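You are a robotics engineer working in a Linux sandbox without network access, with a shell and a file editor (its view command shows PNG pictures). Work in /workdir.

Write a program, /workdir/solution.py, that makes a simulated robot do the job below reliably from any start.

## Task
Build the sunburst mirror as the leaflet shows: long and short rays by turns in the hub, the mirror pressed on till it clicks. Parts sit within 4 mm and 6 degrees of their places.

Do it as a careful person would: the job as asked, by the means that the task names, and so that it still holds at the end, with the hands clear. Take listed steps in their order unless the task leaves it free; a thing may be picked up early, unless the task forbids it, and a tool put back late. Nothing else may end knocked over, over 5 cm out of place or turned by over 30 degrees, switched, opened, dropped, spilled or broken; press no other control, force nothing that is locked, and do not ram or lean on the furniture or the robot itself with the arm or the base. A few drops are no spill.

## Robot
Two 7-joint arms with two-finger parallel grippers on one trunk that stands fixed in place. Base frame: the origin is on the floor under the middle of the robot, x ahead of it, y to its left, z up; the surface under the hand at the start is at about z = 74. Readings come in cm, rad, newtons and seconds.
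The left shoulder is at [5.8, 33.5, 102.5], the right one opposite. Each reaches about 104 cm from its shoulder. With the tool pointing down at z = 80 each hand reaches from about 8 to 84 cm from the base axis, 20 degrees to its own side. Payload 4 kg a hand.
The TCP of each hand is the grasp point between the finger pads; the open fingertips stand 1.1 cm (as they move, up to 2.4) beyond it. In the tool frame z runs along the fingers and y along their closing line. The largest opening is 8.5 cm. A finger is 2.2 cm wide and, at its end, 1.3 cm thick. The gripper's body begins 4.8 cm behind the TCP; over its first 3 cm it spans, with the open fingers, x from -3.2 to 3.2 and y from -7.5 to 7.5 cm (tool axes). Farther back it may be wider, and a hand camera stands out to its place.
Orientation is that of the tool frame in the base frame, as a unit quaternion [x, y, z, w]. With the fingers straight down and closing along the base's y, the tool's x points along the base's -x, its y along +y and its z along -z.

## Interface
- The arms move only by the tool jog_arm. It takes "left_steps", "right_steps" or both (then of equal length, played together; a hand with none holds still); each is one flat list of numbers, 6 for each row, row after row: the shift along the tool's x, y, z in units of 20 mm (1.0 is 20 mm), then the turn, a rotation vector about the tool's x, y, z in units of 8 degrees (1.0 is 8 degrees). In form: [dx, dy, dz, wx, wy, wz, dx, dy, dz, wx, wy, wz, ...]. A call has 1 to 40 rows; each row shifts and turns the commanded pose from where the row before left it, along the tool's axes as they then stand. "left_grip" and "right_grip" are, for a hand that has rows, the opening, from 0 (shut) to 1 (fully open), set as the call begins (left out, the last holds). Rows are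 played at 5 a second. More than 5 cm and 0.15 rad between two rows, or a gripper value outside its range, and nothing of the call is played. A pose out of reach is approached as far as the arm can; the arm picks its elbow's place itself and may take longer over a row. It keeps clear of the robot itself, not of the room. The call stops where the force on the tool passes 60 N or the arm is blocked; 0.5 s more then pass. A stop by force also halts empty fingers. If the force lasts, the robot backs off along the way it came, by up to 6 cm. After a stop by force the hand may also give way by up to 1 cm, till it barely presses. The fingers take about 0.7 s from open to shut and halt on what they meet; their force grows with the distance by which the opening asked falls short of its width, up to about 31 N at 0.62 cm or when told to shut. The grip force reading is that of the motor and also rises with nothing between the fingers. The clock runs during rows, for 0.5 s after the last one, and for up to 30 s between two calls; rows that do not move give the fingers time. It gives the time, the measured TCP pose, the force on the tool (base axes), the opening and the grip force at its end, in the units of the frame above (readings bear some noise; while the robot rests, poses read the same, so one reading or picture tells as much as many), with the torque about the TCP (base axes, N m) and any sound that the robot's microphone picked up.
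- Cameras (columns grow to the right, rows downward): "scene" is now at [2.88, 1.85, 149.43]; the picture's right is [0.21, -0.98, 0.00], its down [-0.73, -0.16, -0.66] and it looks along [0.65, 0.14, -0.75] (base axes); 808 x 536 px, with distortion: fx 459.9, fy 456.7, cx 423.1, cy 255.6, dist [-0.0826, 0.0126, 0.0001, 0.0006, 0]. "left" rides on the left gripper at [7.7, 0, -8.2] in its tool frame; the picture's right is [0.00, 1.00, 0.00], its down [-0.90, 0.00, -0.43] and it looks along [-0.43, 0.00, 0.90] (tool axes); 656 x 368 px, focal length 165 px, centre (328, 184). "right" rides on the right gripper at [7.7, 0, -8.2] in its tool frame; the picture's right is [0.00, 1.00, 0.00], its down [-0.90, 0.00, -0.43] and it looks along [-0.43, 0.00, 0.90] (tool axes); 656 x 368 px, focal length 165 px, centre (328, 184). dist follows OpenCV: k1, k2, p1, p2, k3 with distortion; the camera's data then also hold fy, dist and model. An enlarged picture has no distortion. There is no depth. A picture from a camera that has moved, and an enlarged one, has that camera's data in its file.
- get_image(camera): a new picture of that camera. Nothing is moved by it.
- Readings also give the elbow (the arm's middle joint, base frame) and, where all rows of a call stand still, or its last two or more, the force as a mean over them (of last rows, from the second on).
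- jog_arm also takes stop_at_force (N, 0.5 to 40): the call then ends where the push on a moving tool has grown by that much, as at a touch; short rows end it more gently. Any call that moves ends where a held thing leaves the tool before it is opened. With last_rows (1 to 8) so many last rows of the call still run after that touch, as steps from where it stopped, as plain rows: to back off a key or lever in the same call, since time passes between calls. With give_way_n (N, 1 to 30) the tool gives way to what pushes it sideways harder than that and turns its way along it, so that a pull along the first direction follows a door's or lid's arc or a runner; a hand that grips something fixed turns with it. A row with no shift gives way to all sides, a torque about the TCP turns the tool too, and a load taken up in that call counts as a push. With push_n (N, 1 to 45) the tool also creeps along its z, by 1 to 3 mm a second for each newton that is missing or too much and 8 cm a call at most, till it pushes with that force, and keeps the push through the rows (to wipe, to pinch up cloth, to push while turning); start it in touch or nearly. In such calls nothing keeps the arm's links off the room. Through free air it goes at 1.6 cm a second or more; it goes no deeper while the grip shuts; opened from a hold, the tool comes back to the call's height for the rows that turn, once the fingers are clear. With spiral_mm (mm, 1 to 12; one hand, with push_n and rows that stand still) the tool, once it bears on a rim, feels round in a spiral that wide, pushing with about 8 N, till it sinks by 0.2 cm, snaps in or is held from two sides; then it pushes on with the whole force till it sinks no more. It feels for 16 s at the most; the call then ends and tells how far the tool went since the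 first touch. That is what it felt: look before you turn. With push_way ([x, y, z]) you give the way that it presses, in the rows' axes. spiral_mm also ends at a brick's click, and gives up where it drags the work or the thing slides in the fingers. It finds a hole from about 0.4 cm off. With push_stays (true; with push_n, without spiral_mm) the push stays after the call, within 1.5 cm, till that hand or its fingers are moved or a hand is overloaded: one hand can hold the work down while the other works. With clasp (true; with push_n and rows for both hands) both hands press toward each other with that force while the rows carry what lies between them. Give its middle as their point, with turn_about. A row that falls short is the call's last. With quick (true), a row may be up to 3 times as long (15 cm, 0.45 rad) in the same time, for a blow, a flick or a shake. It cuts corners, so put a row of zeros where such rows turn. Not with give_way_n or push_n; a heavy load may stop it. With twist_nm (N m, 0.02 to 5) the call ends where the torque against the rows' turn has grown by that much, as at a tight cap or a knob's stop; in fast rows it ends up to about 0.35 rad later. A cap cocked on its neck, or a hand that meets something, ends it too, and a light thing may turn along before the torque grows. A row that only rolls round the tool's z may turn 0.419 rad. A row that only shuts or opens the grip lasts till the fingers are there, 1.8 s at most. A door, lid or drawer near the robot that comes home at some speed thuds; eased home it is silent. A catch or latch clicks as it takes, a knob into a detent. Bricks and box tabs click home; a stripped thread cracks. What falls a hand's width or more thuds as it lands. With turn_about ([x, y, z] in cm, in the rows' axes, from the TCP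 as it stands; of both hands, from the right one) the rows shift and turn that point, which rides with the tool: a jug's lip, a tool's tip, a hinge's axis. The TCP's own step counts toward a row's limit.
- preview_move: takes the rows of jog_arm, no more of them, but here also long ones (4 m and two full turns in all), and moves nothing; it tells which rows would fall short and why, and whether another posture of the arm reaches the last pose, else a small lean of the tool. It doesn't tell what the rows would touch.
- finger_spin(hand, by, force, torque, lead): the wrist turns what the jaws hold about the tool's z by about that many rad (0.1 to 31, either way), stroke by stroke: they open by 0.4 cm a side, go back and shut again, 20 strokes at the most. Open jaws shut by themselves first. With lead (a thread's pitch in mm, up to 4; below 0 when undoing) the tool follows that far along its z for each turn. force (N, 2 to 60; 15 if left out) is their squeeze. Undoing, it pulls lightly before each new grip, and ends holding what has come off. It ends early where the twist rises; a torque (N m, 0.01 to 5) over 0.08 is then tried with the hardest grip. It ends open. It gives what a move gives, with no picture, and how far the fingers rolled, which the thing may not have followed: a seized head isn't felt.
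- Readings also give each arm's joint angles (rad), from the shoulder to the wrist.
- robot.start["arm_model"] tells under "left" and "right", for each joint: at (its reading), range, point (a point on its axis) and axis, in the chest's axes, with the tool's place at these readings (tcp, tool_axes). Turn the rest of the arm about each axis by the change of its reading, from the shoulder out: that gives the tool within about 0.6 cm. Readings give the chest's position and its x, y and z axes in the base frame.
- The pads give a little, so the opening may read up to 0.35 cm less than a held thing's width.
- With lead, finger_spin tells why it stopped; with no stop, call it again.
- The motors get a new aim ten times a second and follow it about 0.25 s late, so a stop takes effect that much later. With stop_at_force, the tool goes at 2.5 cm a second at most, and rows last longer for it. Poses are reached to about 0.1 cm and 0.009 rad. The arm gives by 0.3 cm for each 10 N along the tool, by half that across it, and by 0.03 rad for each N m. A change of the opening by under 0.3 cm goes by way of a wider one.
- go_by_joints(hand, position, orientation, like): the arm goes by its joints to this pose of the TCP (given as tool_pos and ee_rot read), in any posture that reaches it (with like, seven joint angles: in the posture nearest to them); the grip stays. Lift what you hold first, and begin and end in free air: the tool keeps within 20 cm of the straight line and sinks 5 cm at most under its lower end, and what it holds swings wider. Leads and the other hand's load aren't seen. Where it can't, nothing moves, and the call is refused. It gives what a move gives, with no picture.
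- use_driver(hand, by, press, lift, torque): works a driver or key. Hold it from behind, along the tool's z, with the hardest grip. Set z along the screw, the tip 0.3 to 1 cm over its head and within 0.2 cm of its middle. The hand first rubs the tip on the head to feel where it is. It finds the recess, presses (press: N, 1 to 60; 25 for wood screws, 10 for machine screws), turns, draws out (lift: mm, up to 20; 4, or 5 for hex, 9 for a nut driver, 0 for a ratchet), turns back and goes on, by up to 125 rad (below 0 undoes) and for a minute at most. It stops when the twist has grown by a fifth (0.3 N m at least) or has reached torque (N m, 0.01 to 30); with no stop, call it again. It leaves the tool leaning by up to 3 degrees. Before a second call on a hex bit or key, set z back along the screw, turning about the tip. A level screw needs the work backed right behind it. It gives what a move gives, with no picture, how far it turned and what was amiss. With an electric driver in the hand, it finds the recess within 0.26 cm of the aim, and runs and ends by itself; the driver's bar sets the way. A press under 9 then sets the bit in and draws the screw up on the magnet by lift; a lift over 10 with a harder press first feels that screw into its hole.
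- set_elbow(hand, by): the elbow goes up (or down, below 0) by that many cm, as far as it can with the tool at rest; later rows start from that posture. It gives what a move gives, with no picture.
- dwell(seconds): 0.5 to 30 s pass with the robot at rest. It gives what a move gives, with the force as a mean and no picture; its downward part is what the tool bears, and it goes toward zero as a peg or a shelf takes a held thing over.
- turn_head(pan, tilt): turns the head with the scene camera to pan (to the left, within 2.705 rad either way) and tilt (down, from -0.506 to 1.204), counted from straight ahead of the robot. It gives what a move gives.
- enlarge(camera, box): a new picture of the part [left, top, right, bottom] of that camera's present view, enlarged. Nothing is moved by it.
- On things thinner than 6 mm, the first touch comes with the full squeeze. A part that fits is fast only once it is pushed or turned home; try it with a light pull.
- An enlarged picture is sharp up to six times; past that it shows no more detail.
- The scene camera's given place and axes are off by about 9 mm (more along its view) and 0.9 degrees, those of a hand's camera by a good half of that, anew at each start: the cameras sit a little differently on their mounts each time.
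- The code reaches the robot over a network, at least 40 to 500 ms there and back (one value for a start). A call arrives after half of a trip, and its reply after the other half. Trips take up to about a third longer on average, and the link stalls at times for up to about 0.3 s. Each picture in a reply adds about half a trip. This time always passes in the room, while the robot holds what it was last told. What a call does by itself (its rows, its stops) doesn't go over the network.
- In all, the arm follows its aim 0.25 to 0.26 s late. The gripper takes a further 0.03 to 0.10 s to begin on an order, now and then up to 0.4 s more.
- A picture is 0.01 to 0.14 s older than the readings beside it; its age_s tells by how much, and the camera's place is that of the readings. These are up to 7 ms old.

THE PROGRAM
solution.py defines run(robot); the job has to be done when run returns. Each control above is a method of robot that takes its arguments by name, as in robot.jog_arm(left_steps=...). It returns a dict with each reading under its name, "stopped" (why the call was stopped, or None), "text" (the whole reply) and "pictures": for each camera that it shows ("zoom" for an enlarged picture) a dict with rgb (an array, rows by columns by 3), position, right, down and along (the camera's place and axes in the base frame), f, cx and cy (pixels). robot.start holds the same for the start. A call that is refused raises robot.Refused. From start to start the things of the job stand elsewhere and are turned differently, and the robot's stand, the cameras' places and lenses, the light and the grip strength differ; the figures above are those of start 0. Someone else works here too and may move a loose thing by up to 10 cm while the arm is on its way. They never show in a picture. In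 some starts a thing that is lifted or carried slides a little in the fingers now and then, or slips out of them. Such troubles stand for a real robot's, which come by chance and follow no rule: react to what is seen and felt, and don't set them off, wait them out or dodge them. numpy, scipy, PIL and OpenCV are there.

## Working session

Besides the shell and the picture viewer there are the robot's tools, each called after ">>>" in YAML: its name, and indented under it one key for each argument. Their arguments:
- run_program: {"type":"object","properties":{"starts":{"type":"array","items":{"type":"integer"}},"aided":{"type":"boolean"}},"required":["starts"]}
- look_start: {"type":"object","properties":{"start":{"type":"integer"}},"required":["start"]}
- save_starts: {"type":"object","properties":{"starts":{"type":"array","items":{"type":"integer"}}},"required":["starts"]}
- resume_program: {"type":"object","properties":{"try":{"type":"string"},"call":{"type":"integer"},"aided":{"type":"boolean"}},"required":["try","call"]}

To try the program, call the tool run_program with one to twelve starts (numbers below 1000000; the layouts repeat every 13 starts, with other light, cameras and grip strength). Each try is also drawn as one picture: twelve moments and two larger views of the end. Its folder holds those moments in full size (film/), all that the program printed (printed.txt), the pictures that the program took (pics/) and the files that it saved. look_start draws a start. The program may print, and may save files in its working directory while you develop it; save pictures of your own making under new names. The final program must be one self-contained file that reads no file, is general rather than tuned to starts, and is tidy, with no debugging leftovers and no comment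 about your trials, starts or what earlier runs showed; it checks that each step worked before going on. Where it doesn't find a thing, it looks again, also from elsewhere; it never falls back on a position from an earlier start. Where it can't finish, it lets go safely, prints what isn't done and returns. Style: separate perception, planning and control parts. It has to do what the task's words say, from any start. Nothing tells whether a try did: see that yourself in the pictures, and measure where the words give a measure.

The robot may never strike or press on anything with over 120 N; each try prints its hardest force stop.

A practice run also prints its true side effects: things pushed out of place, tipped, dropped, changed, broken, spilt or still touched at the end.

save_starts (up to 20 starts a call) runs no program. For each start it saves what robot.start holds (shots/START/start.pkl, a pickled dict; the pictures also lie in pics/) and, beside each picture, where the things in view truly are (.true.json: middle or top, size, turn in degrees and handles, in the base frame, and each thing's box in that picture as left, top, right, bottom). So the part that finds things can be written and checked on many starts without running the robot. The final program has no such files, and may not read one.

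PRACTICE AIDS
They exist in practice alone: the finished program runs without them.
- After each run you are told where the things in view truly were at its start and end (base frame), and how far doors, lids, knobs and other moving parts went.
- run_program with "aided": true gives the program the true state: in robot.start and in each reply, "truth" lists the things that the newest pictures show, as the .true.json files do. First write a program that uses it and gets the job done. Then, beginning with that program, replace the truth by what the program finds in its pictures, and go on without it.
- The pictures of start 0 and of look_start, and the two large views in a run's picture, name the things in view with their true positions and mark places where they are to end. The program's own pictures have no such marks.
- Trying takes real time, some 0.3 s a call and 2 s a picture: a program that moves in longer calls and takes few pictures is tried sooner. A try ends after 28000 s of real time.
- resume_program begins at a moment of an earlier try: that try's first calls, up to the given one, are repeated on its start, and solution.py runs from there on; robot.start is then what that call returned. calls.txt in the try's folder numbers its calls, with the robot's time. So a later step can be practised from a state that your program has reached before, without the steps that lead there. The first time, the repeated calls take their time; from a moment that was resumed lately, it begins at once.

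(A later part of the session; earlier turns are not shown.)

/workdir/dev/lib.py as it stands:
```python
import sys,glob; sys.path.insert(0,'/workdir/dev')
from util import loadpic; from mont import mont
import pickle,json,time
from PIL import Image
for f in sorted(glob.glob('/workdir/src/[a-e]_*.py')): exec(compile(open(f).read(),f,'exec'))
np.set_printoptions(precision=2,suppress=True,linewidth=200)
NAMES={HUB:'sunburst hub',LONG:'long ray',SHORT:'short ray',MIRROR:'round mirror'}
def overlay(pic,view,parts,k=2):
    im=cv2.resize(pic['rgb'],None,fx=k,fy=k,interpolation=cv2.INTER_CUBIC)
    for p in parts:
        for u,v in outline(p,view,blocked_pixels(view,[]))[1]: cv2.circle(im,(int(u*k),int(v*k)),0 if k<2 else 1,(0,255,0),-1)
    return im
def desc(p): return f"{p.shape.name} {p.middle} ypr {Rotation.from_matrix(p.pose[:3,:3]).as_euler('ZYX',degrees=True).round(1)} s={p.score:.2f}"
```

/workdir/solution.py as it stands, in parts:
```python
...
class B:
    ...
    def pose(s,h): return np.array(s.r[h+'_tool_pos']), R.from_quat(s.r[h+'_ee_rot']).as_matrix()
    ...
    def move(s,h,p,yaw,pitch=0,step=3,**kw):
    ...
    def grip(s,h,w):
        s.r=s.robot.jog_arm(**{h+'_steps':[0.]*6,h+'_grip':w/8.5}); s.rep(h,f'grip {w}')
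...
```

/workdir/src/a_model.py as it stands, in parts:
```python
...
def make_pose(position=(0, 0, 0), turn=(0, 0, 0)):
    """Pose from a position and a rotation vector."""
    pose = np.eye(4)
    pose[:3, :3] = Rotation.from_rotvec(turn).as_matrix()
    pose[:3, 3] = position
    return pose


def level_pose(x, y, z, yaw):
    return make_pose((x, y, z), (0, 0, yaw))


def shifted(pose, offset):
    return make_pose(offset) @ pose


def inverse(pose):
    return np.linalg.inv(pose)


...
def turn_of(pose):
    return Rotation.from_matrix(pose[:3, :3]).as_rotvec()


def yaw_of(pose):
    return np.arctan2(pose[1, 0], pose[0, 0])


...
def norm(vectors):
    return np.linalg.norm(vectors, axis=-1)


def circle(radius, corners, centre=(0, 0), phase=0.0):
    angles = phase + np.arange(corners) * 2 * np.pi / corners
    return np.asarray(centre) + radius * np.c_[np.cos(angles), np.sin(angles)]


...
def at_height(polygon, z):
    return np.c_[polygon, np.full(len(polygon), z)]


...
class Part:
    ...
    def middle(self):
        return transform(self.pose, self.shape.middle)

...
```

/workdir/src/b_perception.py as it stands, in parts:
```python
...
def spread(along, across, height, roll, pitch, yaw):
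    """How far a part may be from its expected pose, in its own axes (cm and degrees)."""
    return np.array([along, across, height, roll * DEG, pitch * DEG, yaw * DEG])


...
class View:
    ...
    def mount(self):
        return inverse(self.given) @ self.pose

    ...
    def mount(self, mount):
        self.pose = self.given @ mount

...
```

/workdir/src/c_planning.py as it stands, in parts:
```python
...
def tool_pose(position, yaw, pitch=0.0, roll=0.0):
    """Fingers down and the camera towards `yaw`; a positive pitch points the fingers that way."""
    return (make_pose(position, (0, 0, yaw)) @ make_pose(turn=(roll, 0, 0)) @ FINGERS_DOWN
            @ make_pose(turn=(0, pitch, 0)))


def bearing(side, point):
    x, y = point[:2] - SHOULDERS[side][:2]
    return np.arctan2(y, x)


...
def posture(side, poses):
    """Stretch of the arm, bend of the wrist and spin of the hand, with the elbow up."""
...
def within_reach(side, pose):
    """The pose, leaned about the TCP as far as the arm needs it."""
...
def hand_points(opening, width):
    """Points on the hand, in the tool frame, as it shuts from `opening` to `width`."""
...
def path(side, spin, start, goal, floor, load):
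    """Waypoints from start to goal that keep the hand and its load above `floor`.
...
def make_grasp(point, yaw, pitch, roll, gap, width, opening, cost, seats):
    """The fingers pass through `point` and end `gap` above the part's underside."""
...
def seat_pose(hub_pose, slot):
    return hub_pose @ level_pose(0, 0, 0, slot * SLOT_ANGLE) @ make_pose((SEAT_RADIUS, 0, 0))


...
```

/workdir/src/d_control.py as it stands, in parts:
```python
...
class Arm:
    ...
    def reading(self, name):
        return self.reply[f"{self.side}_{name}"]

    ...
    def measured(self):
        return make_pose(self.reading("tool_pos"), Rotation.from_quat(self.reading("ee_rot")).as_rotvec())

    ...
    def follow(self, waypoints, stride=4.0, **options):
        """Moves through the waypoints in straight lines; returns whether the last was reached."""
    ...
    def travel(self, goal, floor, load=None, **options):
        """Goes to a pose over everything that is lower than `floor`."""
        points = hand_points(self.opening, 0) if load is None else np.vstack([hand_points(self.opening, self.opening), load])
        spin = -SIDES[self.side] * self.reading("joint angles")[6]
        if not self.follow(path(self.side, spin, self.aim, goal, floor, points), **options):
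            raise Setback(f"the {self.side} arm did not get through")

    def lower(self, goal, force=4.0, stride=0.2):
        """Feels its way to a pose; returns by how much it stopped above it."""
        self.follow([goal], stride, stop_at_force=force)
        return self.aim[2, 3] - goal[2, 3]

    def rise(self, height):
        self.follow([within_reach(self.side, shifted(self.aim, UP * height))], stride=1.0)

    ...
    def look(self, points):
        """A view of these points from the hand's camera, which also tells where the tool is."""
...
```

View /workdir/pics/m.png

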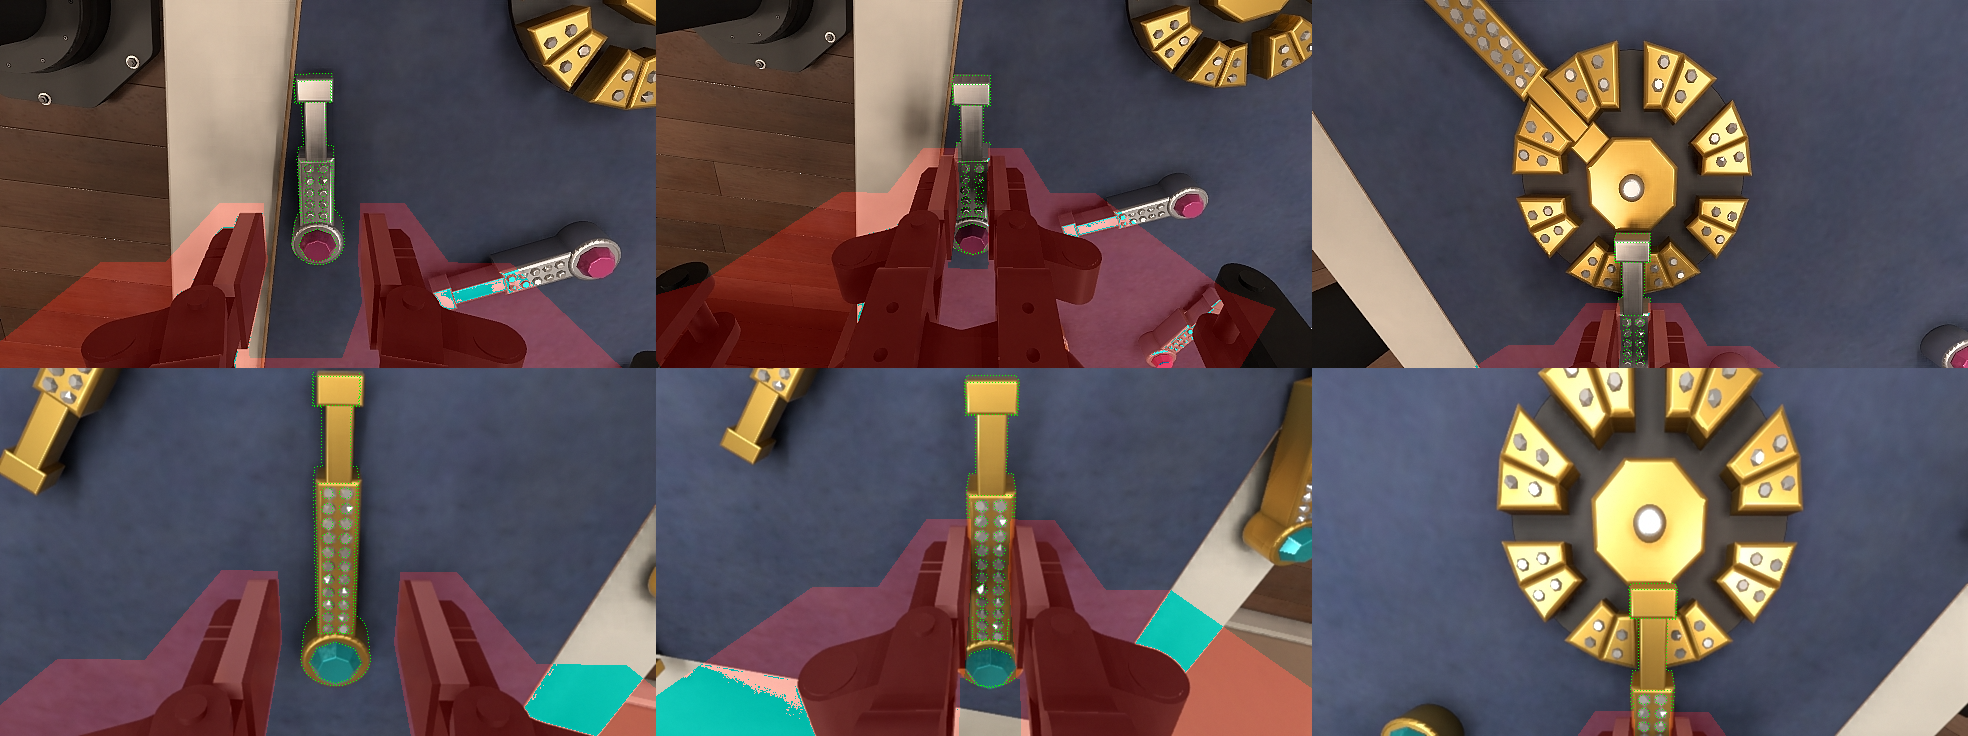

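```bash
cd /workdir && cat > dev/probe9.py <<'EOF'
import pickle
np.set_printoptions(precision=2,suppress=True,linewidth=200)
def desc(p): return f"{p.shape.name} {p.middle} ypr {Rotation.from_matrix(p.pose[:3,:3]).as_euler('ZYX',degrees=True).round(1)} s={p.score:.2f}"
def truth(robot,shape,near,cam='scene'):
    T=robot.get_image(camera=cam)['truth']; name={HUB:'sunburst hub',MIRROR:'round mirror'}.get(shape,shape.name)
    t=min((t for t in T if t['name']==name),key=lambda t:norm(np.array(t['centre'][:2])-near[:2]))
    c=t['centre']; P=level_pose(c[0],c[1],74.8,t['yaw']*DEG)
    return Part(shape,P@make_pose((-shape.radius,0,0)) if shape in RAYS else P),t
def around(p,r): return np.vstack([at_height(circle(r,12,p[:2]),p[2])])
def extra(a): return [l for l in a.reply['text'].split('\n') if not l.startswith(('left_','right_','chest','head','time'))]
def calib(a,hub):
    b=bearing(a.side,hub.middle)
    for tries in range(2):
        vs=[]
        for spin,pitch in ((-1.7,0.2),(0,0),(1.7,0.2)):
            P=tool_pose(hub.middle+[0,0,9],b+spin,pitch)@make_pose((-3,0,0)); a.travel(within_reach(a.side,P),79); vs.append(a.look(around(hub.middle,6.5)))
        hub=truth(a.robot,HUB,hub.middle,a.side)[0]
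        for r in (0.9,0.5,0.2): h=fit(hub,vs,spread(3,3,.0001,.001,.001,30),r,mount_sigma=MOUNT_SPREAD*2); hub=h
        print('CAL',desc(h),vs[0].mount[:3,3],turn_of(vs[0].mount)*100)
        if h.score>.8: break
    a.camera.mount=vs[0].mount; return h
def pick(a,part,g):
    a.travel(shifted(part.pose@g.approach,UP*3.5),78.5); a.grip(g.opening)
    part=fit(part,[a.look(around(part.middle,7))],FLAT,0.4); print(desc(part))
    a.move(shifted(part.pose@g.approach,UP*3.0)); print('short by',a.lower(part.pose@g.approach)); a.grip(0)
    v=a.look(around(part.middle,7)); part=fit(part,[v],FLAT,0.2); print('closed',a.opening,desc(part))
    return inverse(v.tool)@part.pose
def run(robot):
    L,Rr=Arm(robot,'left'),Arm(robot,'right')
    hub,_=truth(robot,HUB,np.zeros(2)) if 0 else (None,None)
    Rr.travel(tool_pose((33,-55,92),-0.6),85); L.travel(tool_pose((33,55,92),0.6),85)
    hub,t=truth(robot,HUB,np.zeros(2)); first=abs(t['centre'][1]-11.9)<1
    ray,_=truth(robot,LONG,np.array([64.9,32.9]) if first else np.array([60,40]))
    hub=calib(L,hub); ray,_=truth(robot,LONG,ray.middle,'left')
    H=pick(L,ray,make_grasp((4.8,0,1.45),np.pi,0,0,0.25,1.4,2.9,0,True)); L.rise(3)
    k=3 if first else int(round((np.pi*0.7-yaw_of(hub.pose))/SLOT_ANGLE))
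    def state(a,shape,H,hub,place):
        v=a.look(around(hub.middle,7.5)); g=Part(shape,v.tool@H)
        f=fit(g,[v],spread(.2,.1,.02,.3,.3,1),0.12); hub=fit(hub,[v],spread(3,3,.0001,.001,.001,30),0.3,others=[f])
        E=inverse(place(hub))@g.pose
        return hub,f"err {E[:3,3]*10} yaw {turn_of(E)/DEG} refit {(inverse(g.pose)@f.pose)[:3,3]*10} {f.score:.2f} hub {hub.middle[:2]} {yaw_of(hub.pose)/DEG:.1f}"
    place=lambda hub:seat_pose(hub.pose,k)
    T=lambda off:place(hub)@make_pose(off)@inverse(H)
    L.travel(T((0,0,3)),77.5); hub,s=state(L,LONG,H,hub,place); print('above',s)
    if first:
        for off in ((0,0),(0,.06),(0,.1),(0,-.06),(0,-.1),(.07,0),(.12,0),(-.07,0),(-.12,0),(0,.15)):
            L.move(T((*off,1.4)),stride=1); hub,s=state(L,LONG,H,hub,place)
            L.move(T((*off,1.4))); d=L.lower(T((*off,0.5)),3,0.1); hub,s=state(L,LONG,H,hub,place); print(off,f'short {d:.2f}',s); L.rise(1.4-0.5-d+0.2)
        for off in ((0,.2),(.2,0),(-.15,-.15)):
            L.move(T((*off,1.4)),stride=1); hub,s=state(L,LONG,H,hub,place); L.move(T((*off,1.3)))
            t0=L.reply['time_s']; L.jog([STILL]*3,push_n=5,spiral_mm=4); print(extra(L),L.reading('force'),L.reply['time_s']-t0); L.aim=L.measured; L.doubt=1
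            hub,s=state(L,LONG,H,hub,place); print('spiral',off,s); L.rise(1.8)
    L.move(T((0,0,1.4)),stride=1); hub,s=state(L,LONG,H,hub,place)
    for i in range(4):
        L.move(T((0,0,1.4))); d=L.lower(T((0,0,-.1)),3,0.1); hub,s=state(L,LONG,H,hub,place); print('final',d,s)
        if d<0.5: break
    L.grip(2.4); L.rise(4)
    if not first:
        g=make_grasp((0,0,2),bearing('left',hub.middle)-yaw_of(hub.pose),0,0,1.65,0.9,2.6,0,True)
        H=pick(L,hub,g); L.follow([shifted(L.aim,(-4,5,0.05))@make_pose(turn=(0,0,0.2))],stride=0.4,stop_at_force=10); print(extra(L),L.reading('force'),L.opening)
        L.grip(2.6); L.rise(6); print(truth(robot,HUB,hub.middle,'left')[1],truth(robot,LONG,hub.middle,'left')[1]); return
    L.travel(tool_pose((33,55,92),0.6),80)
    m,_=truth(robot,MIRROR,np.zeros(2)); hub=calib(Rr,hub)
    m.pose=level_pose(*m.pose[:3,3],bearing('right',hub.middle))
    H=pick(Rr,m,make_grasp((0,0,.9),0,22*DEG,0,0.35,5.8,7.6,0,True)); Rr.rise(3.5); a=Rr
    yaw=yaw_of(Rr.aim@H)
    place=lambda hub:level_pose(*hub.pose[:2,3],74.8+HUB_TOP,yaw)
    T=lambda off:place(hub)@make_pose(off)@inverse(H)
    a.travel(T((0,0,2)),77.7); hub,s=state(a,MIRROR,H,hub,place); print('above',s)
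    for off in ((0,.25),(0,.15),(0,.1),(0,.05),(0,0)):
        a.move(T((*off,1.0)),stride=1); hub,s=state(a,MIRROR,H,hub,place)
        a.move(T((*off,1.0))); d=a.lower(T((*off,-.1)),3,0.1); ex=extra(a); hub,s=state(a,MIRROR,H,hub,place); print(off,f'short {d:.2f}',s,[e for e in ex if 'stopped' not in e])
        if off!=(0,0): a.rise(1.1-d)
    for F in (6,10,15,20,28):
        d=a.lower(shifted(a.aim,-UP*1.5),F,0.1); ex=extra(a); hub,s=state(a,MIRROR,H,hub,place); print(F,s,[e for e in ex if 'stopped' not in e])
        if any('click' in e for e in ex): break
    a.grip(7.6); a.rise(5); print(truth(robot,MIRROR,hub.middle,'right')[1]); print(a.reply['text'])
EOF
cat src/[a-d]_*.py dev/probe9.py > solution.py && python3 -c "import solution"
```

```text
(no output)
```

>>> run_program:
  starts: [0,7]
  aided: true

```text
start 0: the program crashed; ended at 192 s after 113 calls; force stops 0; side effects: none; picture: runs/009_start0/film.png
truly, at the start (base frame, cm): sunburst hub middle [66.3, 11.9, 75.9], turned -18.0 degrees; long ray middle [53.5, 27.1, 75.6], turned 117.0 degrees; short ray middle [56.1, 2.7, 75.8], turned -82.0 degrees; long ray middle [64.9, 32.9, 75.8], turned 105.0 degrees; short ray middle [65.8, -0.8, 75.8], turned 29.0 degrees; long ray middle [72.9, 27.7, 75.8], turned -112.0 degrees; short ray middle [73.5, -10.5, 75.8], turned -105.0 degrees; long ray middle [82.4, 43.3, 75.8], turned -77.0 degrees; short ray middle [82.2, -3.0, 75.8], turned 139.0 degrees; round mirror middle [62.9, -14.5, 75.6], turned -165.0 degrees; sunburst mirror project board middle [69.5, 14.5, 74.4], turned -90.0 degrees
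truly, at the end (base frame, cm): sunburst hub middle [66.0, 11.8, 75.9], turned -16.0 degrees; long ray middle [53.5, 27.1, 75.6], turned 117.0 degrees; short ray middle [56.1, 2.7, 75.8], turned -82.0 degrees; long ray middle [62.4, 18.5, 75.8], turned 119.0 degrees; short ray middle [65.8, -0.8, 75.8], turned 29.0 degrees; long ray middle [72.9, 27.7, 75.8], turned -112.0 degrees; short ray middle [73.5, -10.5, 75.8], turned -105.0 degrees; long ray middle [82.4, 43.3, 75.8], turned -77.0 degrees; short ray middle [82.2, -3.0, 75.8], turned 139.0 degrees; round mirror middle [62.9, -14.5, 75.6], turned -165.0 degrees; sunburst mirror project board middle [69.5, 14.5, 74.4], turned -90.0 degrees; sunburst mirror leaflet middle [101.2, 11.9, 87.3], turned -93.0 degrees
.91] -16.5
(-0.07, 0) short 0.40 err [-0.65  0.03  9.37] yaw [0.02 0.05 0.34] refit [-0.57  0.09  0.17] 0.85 hub [66.41 12.01] -16.5
(-0.12, 0) short 0.79 err [-1.51 -0.39 13.38] yaw [ 0.01  0.03 -0.16] refit [-0.56 -0.04  0.12] 0.79 hub [66.39 12.02] -16.5
(0, 0.15) short 0.00 err [0.5  0.67 6.04] yaw [-0.11  0.12 -0.11] refit [-0.22  0.11 -0.01] 0.83 hub [66.4  12.01] -16.5
["left joints allow a turn about the tool's z of: [2.967, -4.538]", 'the left tool went since the first touch: [-0.04, -0.06, -0.01]'] [-0.2, -1.9, 3.8] 19.200000000000017
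spiral (0, 0.2) err [ 0.43  0.15 -0.12] yaw [ 0.01 -0.18 -1.21] refit [-0.44  0.04  0.21] 0.78 hub [66.2  11.86] -14.9
["left joints allow a turn about the tool's z of: [2.967, -4.363]", 'the left tool went since the first touch: [0.0, -0.12, -0.96]', 'stopped in row 3 (left hand): it sank and bears again, or is held from two sides; the commanded pose is now the measured one'] [-0.4, 0.7, 0.3] 4.399999999999977
spiral (0.2, 0) err [ 0.18 -0.39  0.07] yaw [-0.27 -0.14  0.03] refit [-0.39 -0.04  0.14] 0.80 hub [66.18 11.9 ] -15.0
["left joints allow a turn about the tool's z of: [2.967, -4.363]", 'the left tool went since the first touch: [-0.19, 0.01, -1.31]', 'stopped in row 3 (left hand): it sank and bears again, or is held from two sides; the commanded pose is now the measured one'] [-0.2, -0.3, 0.2] 4.600000000000023
spiral (-0.15, -0.15) err [-0.25  0.75  0.06] yaw [ 0.33 -0.15 -0.74] refit [-0.12  0.16 -0.04] 0.79 hub [66.2  11.86] -15.1
final 0.06600255599830973 err [ 0.18 -0.37 -0.05] yaw [ 0.28 -0.13  0.09] refit [-0.39 -0.03  0.14] 0.80 hub [66.22 11.86] -15.1
Traceback (most recent call last):
  File "solution.py", line 992, in run
    m,_=truth(robot,MIRROR,np.zeros(2)); hub=calib(Rr,hub)
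                                             ~~~~~^^^^^^^^
  File "solution.py", line 945, in calib
    P=tool_pose(hub.middle+[0,0,9],b+spin,pitch)@make_pose((-3,0,0)); a.travel(within_reach(a.side,P),79); vs.append(a.look(around(hub.middle,6.5)))
                                                                      ~~~~~~~~^^^^^^^^^^^^^^^^^^^^^^^^^^^
  File "solution.py", line 906, in travel
    raise Setback(f"the {self.side} arm did not get through")
<run_path>.Setback: the right arm did not get through

start 7: the program ran to its end; ended at 91 s after 47 calls; force stops 0; side effects: none; picture: runs/009_start7/film.png
truly, at the start (base frame, cm): sunburst hub middle [66.1, 10.2, 75.9], turned 101.0 degrees; long ray middle [58.6, 26.5, 75.8], turned -109.0 degrees; short ray middle [52.9, -16.2, 75.8], turned -97.0 degrees; long ray middle [66.9, 36.8, 75.8], turned 83.0 degrees; short ray middle [58.3, -4.4, 75.8], turned -5.0 degrees; long ray middle [71.4, 24.6, 75.8], turned -172.0 degrees; short ray middle [69.0, -5.1, 75.8], turned 134.0 degrees; long ray middle [77.4, 33.1, 75.8], turned -32.0 degrees; short ray middle [81.1, -12.9, 75.8], turned -174.0 degrees; round mirror middle [63.5, -19.7, 75.6], turned -119.0 degrees; sunburst mirror project board middle [69.0, 11.9, 74.4], turned -93.0 degrees
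truly, at the end (base frame, cm): sunburst hub middle [62.1, 15.2, 75.9], turned 91.0 degrees; long ray middle [58.6, 26.5, 75.8], turned -109.0 degrees; short ray middle [52.9, -16.2, 75.8], turned -97.0 degrees; long ray middle [56.5, 20.3, 75.8], turned 139.0 degrees; short ray middle [58.3, -4.4, 75.8], turned -5.0 degrees; long ray middle [71.4, 24.6, 75.8], turned -172.0 degrees; short ray middle [69.0, -5.1, 75.8], turned 134.0 degrees; long ray middle [77.4, 33.1, 75.8], turned -32.0 degrees; short ray middle [81.1, -12.9, 75.8], turned -174.0 degrees; round mirror middle [63.5, -19.7, 75.6], turned -119.0 degrees; sunburst mirror project board middle [69.0, 12.0, 74.4], turned -93.0 degrees; sunburst mirror leaflet middle [99.8, 7.0, 87.3], turned -92.0 degrees
CAL hub [66.1  10.28 75.8 ] ypr [101.5  -0.    0. ] s=0.97 [-0.09 -0.46  0.58] [-1.41  0.03 -0.58]
long ray [66.87 36.83 75.51] ypr [83.1 -0.   0. ] s=0.85
short by 0.0
closed 1.4 long ray [66.84 36.82 75.53] ypr [83.  -0.1  0. ] s=0.88
above err [-0.27  1.78 30.32] yaw [ 0.08  0.19 -0.36] refit [-0.69 -0.03 -0.07] 0.88 hub [66.14 10.3 ] 101.5
final 0.0 err [ 0.52 -0.3   0.49] yaw [0.08 0.04 0.06] refit [-0.14 -0.19 -0.06] 0.79 hub [66.18 10.28] 101.5
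hub [66.11 10.27 75.8 ] ypr [101.5   0.    0. ] s=0.92
short by 0.0
closed 0.95 hub [66.14 10.23 75.8 ] ypr [101.5   0.    0. ] s=0.91
["left joints allow a turn about the tool's z of: [3.316, -3.84]"] [0.7, -2.7, 2.0] 0.95
{'name': 'sunburst hub', 'centre': [62.1, 15.2, 75.9], 'size': [9.6, 9.6, 2.2], 'yaw': 91.0, 'tilt': 0, 'foot_top_z': [74.8, 77.0]} {'name': 'long ray', 'centre': [56.5, 20.3, 75.8], 'size': [11.4, 2.6, 2.0], 'yaw': 139.0, 'tilt': 0, 'foot_top_z': [74.8, 76.7]}
```

```bash
cd /workdir && head -16 runs/009_start0/printed.txt | cut -c1-200; tail -5 runs/009_start0/calls.txt | cut -c1-400; ls runs/009_start0 runs/009_start0/film | head -30
```

```text
CAL hub [66.39 11.92 75.8 ] ypr [-16.5  -0.    0. ] s=0.97 [-0.19  0.12  1.47] [-0.85 -0.11 -1.98]
long ray [64.95 32.9  75.51] ypr [105.8  -0.   -0. ] s=0.83
short by 0.0
closed 1.41 long ray [64.95 32.88 75.53] ypr [106.8  -0.   -0. ] s=0.87
above err [-0.37  1.13 32.19] yaw [ 0.05  0.01 -0.16] refit [-0.58  0.03 -0.07] 0.90 hub [66.47 11.95] -16.6
(0, 0) short 0.00 err [-0.21 -0.28  4.59] yaw [ 0.03  0.01 -0.14] refit [-0.28  0.12  0.08] 0.79 hub [66.47 11.89] -16.6
(0, 0.06) short 0.00 err [0.55 0.49 4.09] yaw [ 0.03  0.01 -0.14] refit [-0.45  0.17  0.17] 0.82 hub [66.46 11.9 ] -16.6
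(0, 0.1) short 0.00 err [-0.06  0.65  4.5 ] yaw [ 0.04 -0.01 -0.16] refit [-0.29  0.13  0.08] 0.83 hub [66.48 11.9 ] -16.5
(0, -0.06) short 0.45 err [-0.77 -0.91  9.97] yaw [0.07 0.04 0.29] refit [-0.6   0.08  0.17] 0.84 hub [66.47 11.92] -16.5
(0, -0.1) short 0.00 err [ 0.57 -0.35  5.39] yaw [ 0.07  0.01 -0.16] refit [-0.35  0.1   0.1 ] 0.79 hub [66.47 11.89] -16.6
(0.07, 0) short 0.00 err [ 0.68 -0.3   5.19] yaw [ 0.05  0.01 -0.16] refit [-0.32  0.06 -0.  ] 0.78 hub [66.48 11.91] -16.6
(0.12, 0) short 0.00 err [0.64 0.07 5.79] yaw [ 0.06  0.21 -0.19] refit [-0.25 -0.01 -0.05] 0.82 hub [66.47 11.91] -16.5
(-0.07, 0) short 0.40 err [-0.65  0.03  9.37] yaw [0.02 0.05 0.34] refit [-0.57  0.09  0.17] 0.85 hub [66.41 12.01] -16.5
(-0.12, 0) short 0.79 err [-1.51 -0.39 13.38] yaw [ 0.01  0.03 -0.16] refit [-0.56 -0.04  0.12] 0.79 hub [66.39 12.02] -16.5
(0, 0.15) short 0.00 err [0.5  0.67 6.04] yaw [-0.11  0.12 -0.11] refit [-0.22  0.11 -0.01] 0.83 hub [66.4  12.01] -16.5
["left joints allow a turn about the tool's z of: [2.967, -4.538]", 'the left tool went since the first touch: [-0.04, -0.06, -0.01]'] [-0.2, -1.9, 3.8] 19.200000000000017
109 180.8 s jog_arm
110 182.7 s jog_arm
111 186.6 s jog_arm
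112 186.7 s get_image
113 192.1 s jog_arm
runs/009_start0:
calls.txt
film
film.png
pics
printed.txt
solution.py

runs/009_start0/film:
00_0s.png
01_14s.png
02_20s.png
03_37s.png
04_58s.png
05_71s.png
06_88s.png
07_100s.png
08_119s.png
09_150s.png
10_178s.png
11_192s.png
```

```bash
cd /workdir && python3 - <<'EOF'
s=open('dev/probe9.py').read()
head=s[:s.index('def run(robot)')]
body='''
_tr=Arm.travel
def tr(self,goal,floor,**k):
    try: _tr(self,goal,floor,**k)
    except Setback:
        print('FAIL',goal[:3,3],posture(self.side,goal),self.measured[:3,3],turn_of(inverse(goal)@self.measured),self.reading('joint angles'),extra(self)); 
    else: print('ok',np.array(posture(self.side,goal)),self.reading('joint angles'))
Arm.travel=tr
def run(robot):
    L,Rr=Arm(robot,'left'),Arm(robot,'right')
    def state(a,shape,H,hub,place):
        v=a.look(around(hub.middle,7.5)); g=Part(shape,v.tool@H)
        f=fit(g,[v],spread(.2,.1,.02,.3,.3,.01),0.12); hub=fit(hub,[v],spread(3,3,.0001,.001,.001,30),0.3,others=[f])
        E=inverse(place(hub))@g.pose
        return hub,f"err {E[:3,3]*10} yaw {turn_of(E)/DEG} refit {(inverse(g.pose)@f.pose)[:3,3]*10} {f.score:.2f} hub {hub.middle[:2]} {hub.score:.2f}"
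    hub,t=truth(robot,HUB,np.zeros(2))
'''+s[s.index("    m,_=truth(robot,MIRROR"):]
open('dev/probe10.py','w').write(head+body)
EOF
cat src/[a-d]_*.py dev/probe10.py > solution.py && python3 -c "import solution"
```

```text
(no output)
```

>>> resume_program:
  try: "009_start0"
  call: 111
  aided: true

```text
start 0: the program crashed; ended at 184 s after 0 calls; force stops 0; side effects: none; picture: runs/010_start0/film.png
truly, at the start (base frame, cm): sunburst hub middle [66.3, 11.9, 75.9], turned -18.0 degrees; long ray middle [53.5, 27.1, 75.6], turned 117.0 degrees; short ray middle [56.1, 2.7, 75.8], turned -82.0 degrees; long ray middle [64.9, 32.9, 75.8], turned 105.0 degrees; short ray middle [65.8, -0.8, 75.8], turned 29.0 degrees; long ray middle [72.9, 27.7, 75.8], turned -112.0 degrees; short ray middle [73.5, -10.5, 75.8], turned -105.0 degrees; long ray middle [82.4, 43.3, 75.8], turned -77.0 degrees; short ray middle [82.2, -3.0, 75.8], turned 139.0 degrees; round mirror middle [62.9, -14.5, 75.6], turned -165.0 degrees; sunburst mirror project board middle [69.5, 14.5, 74.4], turned -90.0 degrees
truly, at the end (base frame, cm): sunburst hub middle [66.1, 12.0, 75.9], turned -16.0 degrees; long ray middle [53.5, 27.1, 75.6], turned 117.0 degrees; short ray middle [56.1, 2.7, 75.8], turned -82.0 degrees; long ray middle [62.4, 18.7, 75.8], turned 118.0 degrees; short ray middle [65.8, -0.8, 75.8], turned 29.0 degrees; long ray middle [72.9, 27.7, 75.8], turned -112.0 degrees; short ray middle [73.5, -10.5, 75.8], turned -105.0 degrees; long ray middle [82.4, 43.3, 75.8], turned -77.0 degrees; short ray middle [82.2, -3.0, 75.8], turned 139.0 degrees; round mirror middle [62.9, -14.5, 75.6], turned -165.0 degrees
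Traceback (most recent call last):
  File "solution.py", line 966, in run
    L,Rr=Arm(robot,'left'),Arm(robot,'right')
         ~~~^^^^^^^^^^^^^^
  File "solution.py", line 843, in __init__
    self.camera = Camera(robot, side)
                  ~~~~~~^^^^^^^^^^^^^
  File "solution.py", line 824, in __init__
    picture = robot.start["pictures"][name]
              ~~~~~~~~~~~~~~~~~~~~~~~^^^^^^
KeyError: 'left'
```

```bash
cd /workdir && sed -i "s/^    L,Rr=Arm(robot,'left'),Arm(robot,'right')/    robot.start['pictures']={c:robot.get_image(camera=c)['pictures'][c] for c in ('left','right')}\n&/" dev/probe10.py && cat src/[a-d]_*.py dev/probe10.py > solution.py && python3 -c "import solution"
```

```text
(no output)
```

>>> resume_program:
  try: "009_start0"
  call: 111
  aided: true

```text
start 0: the program ran to its end; ended at 281 s after 66 calls; force stops 0; side effects: none; picture: runs/011_start0/film.png
truly, at the start (base frame, cm): sunburst hub middle [66.3, 11.9, 75.9], turned -18.0 degrees; long ray middle [53.5, 27.1, 75.6], turned 117.0 degrees; short ray middle [56.1, 2.7, 75.8], turned -82.0 degrees; long ray middle [64.9, 32.9, 75.8], turned 105.0 degrees; short ray middle [65.8, -0.8, 75.8], turned 29.0 degrees; long ray middle [72.9, 27.7, 75.8], turned -112.0 degrees; short ray middle [73.5, -10.5, 75.8], turned -105.0 degrees; long ray middle [82.4, 43.3, 75.8], turned -77.0 degrees; short ray middle [82.2, -3.0, 75.8], turned 139.0 degrees; round mirror middle [62.9, -14.5, 75.6], turned -165.0 degrees; sunburst mirror project board middle [69.5, 14.5, 74.4], turned -90.0 degrees
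truly, at the end (base frame, cm): sunburst hub middle [66.0, 12.0, 75.9], turned -16.0 degrees; long ray middle [53.5, 27.1, 75.6], turned 117.0 degrees; short ray middle [56.1, 2.7, 75.8], turned -82.0 degrees; long ray middle [62.4, 18.7, 75.8], turned 117.0 degrees; short ray middle [65.8, -0.8, 75.8], turned 29.0 degrees; long ray middle [72.9, 27.7, 75.8], turned -112.0 degrees; short ray middle [73.6, -10.5, 75.8], turned -105.0 degrees; long ray middle [82.4, 43.3, 75.8], turned -77.0 degrees; short ray middle [82.2, -3.0, 75.8], turned 139.0 degrees; round mirror middle [66.0, 12.0, 77.1], turned -165.0 degrees; sunburst mirror project board middle [69.5, 14.5, 74.4], turned -90.0 degrees; sunburst mirror leaflet middle [101.2, 11.9, 87.3], turned -93.0 degrees
e tool's z of: [3.491, -3.665]"]
(0, 0.1) short 0.23 err [-0.31  0.53  0.85] yaw [-0.02  0.03  0.03] refit [-0.06 -0.03 -0.11] 0.83 hub [66.   12.06] 0.96 ["right joints allow a turn about the tool's z of: [3.491, -3.665]"]
(0, 0.05) short 0.24 err [-0.45  0.36  0.74] yaw [-0.01  0.01  0.05] refit [-0.02 -0.04 -0.13] 0.83 hub [65.99 12.04] 0.96 ["right joints allow a turn about the tool's z of: [3.491, -3.665]"]
(0, 0) short 0.23 err [ 0.04 -0.32  0.84] yaw [-0.02  0.02  0.03] refit [-0.06 -0.01 -0.09] 0.84 hub [65.99 12.04] 0.96 ["right joints allow a turn about the tool's z of: [3.491, -3.665]"]
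6 err [-0.1   0.07 -0.3 ] yaw [ 0.03 -0.05  0.03] refit [-0.06 -0.01 -0.1 ] 0.84 hub [65.99 12.04] 0.97 ["right joints allow a turn about the tool's z of: [3.491, -3.665]", 'heard: snap']
10 err [-0.09  0.07 -0.32] yaw [ 0.03 -0.08  0.03] refit [-0.06  0.01 -0.09] 0.84 hub [65.99 12.05] 0.96 ["right joints allow a turn about the tool's z of: [3.491, -3.665]"]
15 err [-0.08  0.08 -0.33] yaw [ 0.03 -0.1   0.02] refit [-0.06  0.01 -0.09] 0.83 hub [66.   12.06] 0.97 ["right joints allow a turn about the tool's z of: [3.491, -3.665]"]
20 err [ 0.01  0.07 -0.23] yaw [ 0.03 -0.44  0.01] refit [-0.05 -0.   -0.08] 0.85 hub [65.98 12.02] 0.97 ["right joints allow a turn about the tool's z of: [3.491, -3.665]"]
28 err [ 0.14  0.09 -0.37] yaw [ 0.02 -1.03  0.03] refit [-0.02 -0.05 -0.07] 0.84 hub [66.   12.06] 0.97 ["right joints allow a turn about the tool's z of: [3.491, -3.665]"]
{'name': 'round mirror', 'centre': [66.0, 12.0, 77.1], 'size': [5.8, 5.8, 1.6], 'yaw': -165.0, 'tilt': 0, 'foot_top_z': [76.3, 77.9]}
time_s: 280.7
left_tool_pos: [32.26, 54.78, 93.01]
left_ee_rot: [0.954, 0.301, 0.005, -0.003]
left_force: [0.4, 0.1, -0.4]
left_mean force: [-0.02, 0.07, 0.02]
left_torque: [0.03, 0.0, -0.02]
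left_gripper_width: 2.4
left_grip_force: 0.1
left_joint angles: [-0.782, 0.223, -0.105, 2.021, 0.033, 0.887, 0.049]
left_elbow: [12.23, 40.06, 143.45]
right_tool_pos: [65.49, 11.71, 82.24]
right_ee_rot: [0.941, 0.275, 0.189, -0.057]
right_force: [1.0, 0.4, 0.6]
right_mean force: [0.12, 0.06, 0.56]
right_torque: [-0.01, 0.01, 0.0]
right_gripper_width: 7.67
right_grip_force: 0.1
right_joint angles: [0.717, 0.979, 0.141, 1.098, -0.136, 0.675, -0.002]
right_elbow: [32.74, -10.54, 126.1]
right joints allow a turn about the tool's z of: [3.491, -3.665]
chest position: [0.0, -0.01, 102.49]
chest axes: [[1.0, 0.0, 0.0], [0.0, 1.0, 0.0], [0.0, 0.0, 1.0]]
head pan, tilt: [0.216, 0.846]
```

```bash
cd /workdir && head -16 runs/011_start0/printed.txt | cut -c1-420
```

```text
ok [72.39  1.39 -1.86] [0.787, 1.229, 0.152, 0.417, 0.052, 1.356, -1.824]
ok [72.67  1.55  0.  ] [0.614, 1.223, -0.138, 0.384, 0.124, 1.497, -0.021]
ok [72.39  1.39  1.86] [0.452, 1.253, -0.414, 0.405, 0.204, 1.36, 1.778]
CAL hub [66.04 12.02 75.8 ] ypr [-16.5   0.    0. ] s=0.95 [ 0.49  0.26 -1.16] [-1.65  0.04 -0.04]
ok [49.23  0.38  0.77] [0.129, 0.744, -0.154, 1.707, -0.154, 0.347, 0.562]
mirror [ 62.88 -14.5   75.6 ] ypr [32.7 -0.   0. ] s=0.84
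short by 0.0
closed 5.81 mirror [ 62.91 -14.51  75.6 ] ypr [32.1  0.  -0. ] s=0.81
ok [63.62  0.68 -0.13] [0.723, 1.011, 0.155, 1.08, -0.154, 0.675, 0.007]
above err [ 1.39  0.09 18.14] yaw [-0.02  0.02  0.04] refit [-0.04 -0.   -0.12] 0.87 hub [66.07 12.06] 0.97
(0, 0.25) short 0.69 err [-0.1   1.42  5.85] yaw [-0.1   0.03 -0.01] refit [-0.03 -0.04 -0.17] 0.84 hub [66.04 12.07] 0.96 ["right joints allow a turn about the tool's z of: [3.491, -3.665]"]
(0, 0.15) short 0.24 err [-0.35  0.44  0.92] yaw [-0.03 -0.01  0.05] refit [-0.05 -0.05 -0.13] 0.84 hub [66.05 12.08] 0.96 ["right joints allow a turn about the tool's z of: [3.491, -3.665]"]
(0, 0.1) short 0.23 err [-0.31  0.53  0.85] yaw [-0.02  0.03  0.03] refit [-0.06 -0.03 -0.11] 0.83 hub [66.   12.06] 0.96 ["right joints allow a turn about the tool's z of: [3.491, -3.665]"]
(0, 0.05) short 0.24 err [-0.45  0.36  0.74] yaw [-0.01  0.01  0.05] refit [-0.02 -0.04 -0.13] 0.83 hub [65.99 12.04] 0.96 ["right joints allow a turn about the tool's z of: [3.491, -3.665]"]
(0, 0) short 0.23 err [ 0.04 -0.32  0.84] yaw [-0.02  0.02  0.03] refit [-0.06 -0.01 -0.09] 0.84 hub [65.99 12.04] 0.96 ["right joints allow a turn about the tool's z of: [3.491, -3.665]"]
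6 err [-0.1   0.07 -0.3 ] yaw [ 0.03 -0.05  0.03] refit [-0.06 -0.01 -0.1 ] 0.84 hub [65.99 12.04] 0.97 ["right joints allow a turn about the tool's z of: [3.491, -3.665]", 'heard: snap']
```

View /workdir/runs/009_start0/film/11_192s.png

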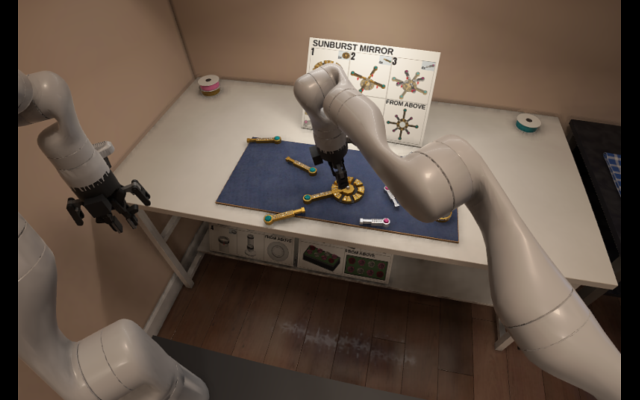

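```bash
cd /workdir && head -8 runs/011_start0/calls.txt; sed -n 108,120p runs/011_start0/calls.txt;  cat > dev/t_path.py <<'EOF'
exec(open('/workdir/dev/lib.py').read())
hub=np.array([66.22,11.86,75.8]); b=bearing('right',hub)
P=within_reach('right',tool_pose(hub+[0,0,9],b-1.7,0.2)@make_pose((-3,0,0)))
W=path('right',0,tool_pose((33,-55,92),-0.6),P,79,hand_points(8.5,0)); print(len(W))
for w in W: print(w[:3,3],np.array(posture('right',w)))
EOF
python3 dev/t_path.py
```

```text
1 6.9 s jog_arm
2 13.8 s jog_arm
3 14.0 s get_image
4 14.3 s get_image
5 19.9 s jog_arm
6 20.0 s enlarge
7 24.2 s jog_arm
8 24.4 s enlarge
108 179.8 s jog_arm
109 180.8 s jog_arm
110 182.7 s jog_arm
111 184.0 s jog_arm
112 184.2 s get_image
113 184.4 s get_image
114 184.7 s get_image
115 184.9 s get_image
116 190.3 s jog_arm
117 190.5 s enlarge
118 194.7 s jog_arm
119 194.8 s enlarge
120 199.0 s jog_arm
24
[ 33. -55.  92.] [40.25  0.87  0.07]
[ 33. -55.  92.] [40.25  0.87  0.07]
[ 34.59 -51.53  91.61] [39.15  0.84 -0.06]
[ 36.18 -48.06  91.22] [38.39  0.8  -0.19]
[ 37.77 -44.59  90.83] [37.98  0.77 -0.33]
[ 39.35 -41.12  90.44] [37.94  0.75 -0.47]
[ 40.94 -37.65  90.05] [38.27  0.73 -0.61]
[ 42.53 -34.17  89.66] [38.96  0.71 -0.75]
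[ 44.12 -30.7   89.27] [40.    0.71 -0.88]
[ 45.71 -27.23  88.88] [41.35  0.7  -1.01]
[ 47.3  -23.76  88.49] [42.99  0.71 -1.13]
[ 48.89 -20.29  88.1 ] [44.89  0.72 -1.24]
[ 50.47 -16.82  87.71] [47.01  0.74 -1.34]
[ 52.06 -13.35  87.32] [49.33  0.77 -1.43]
[53.65 -9.88 86.93] [51.82  0.8  -1.52]
[55.24 -6.41 86.54] [54.45  0.84 -1.59]
[56.83 -2.94 86.15] [57.21  0.89 -1.66]
[58.42  0.54 85.76] [60.08  0.95 -1.72]
[60.01  4.01 85.37] [63.05  1.02 -1.77]
[61.6   7.48 84.98] [66.1   1.1  -1.81]
[63.18 10.95 84.59] [69.22  1.22 -1.84]
[64.77 14.42 84.2 ] [72.4   1.39 -1.86]
[64.77 14.42 84.2 ] [72.4   1.39 -1.86]
[64.77 14.42 84.2 ] [72.4   1.39 -1.86]
```

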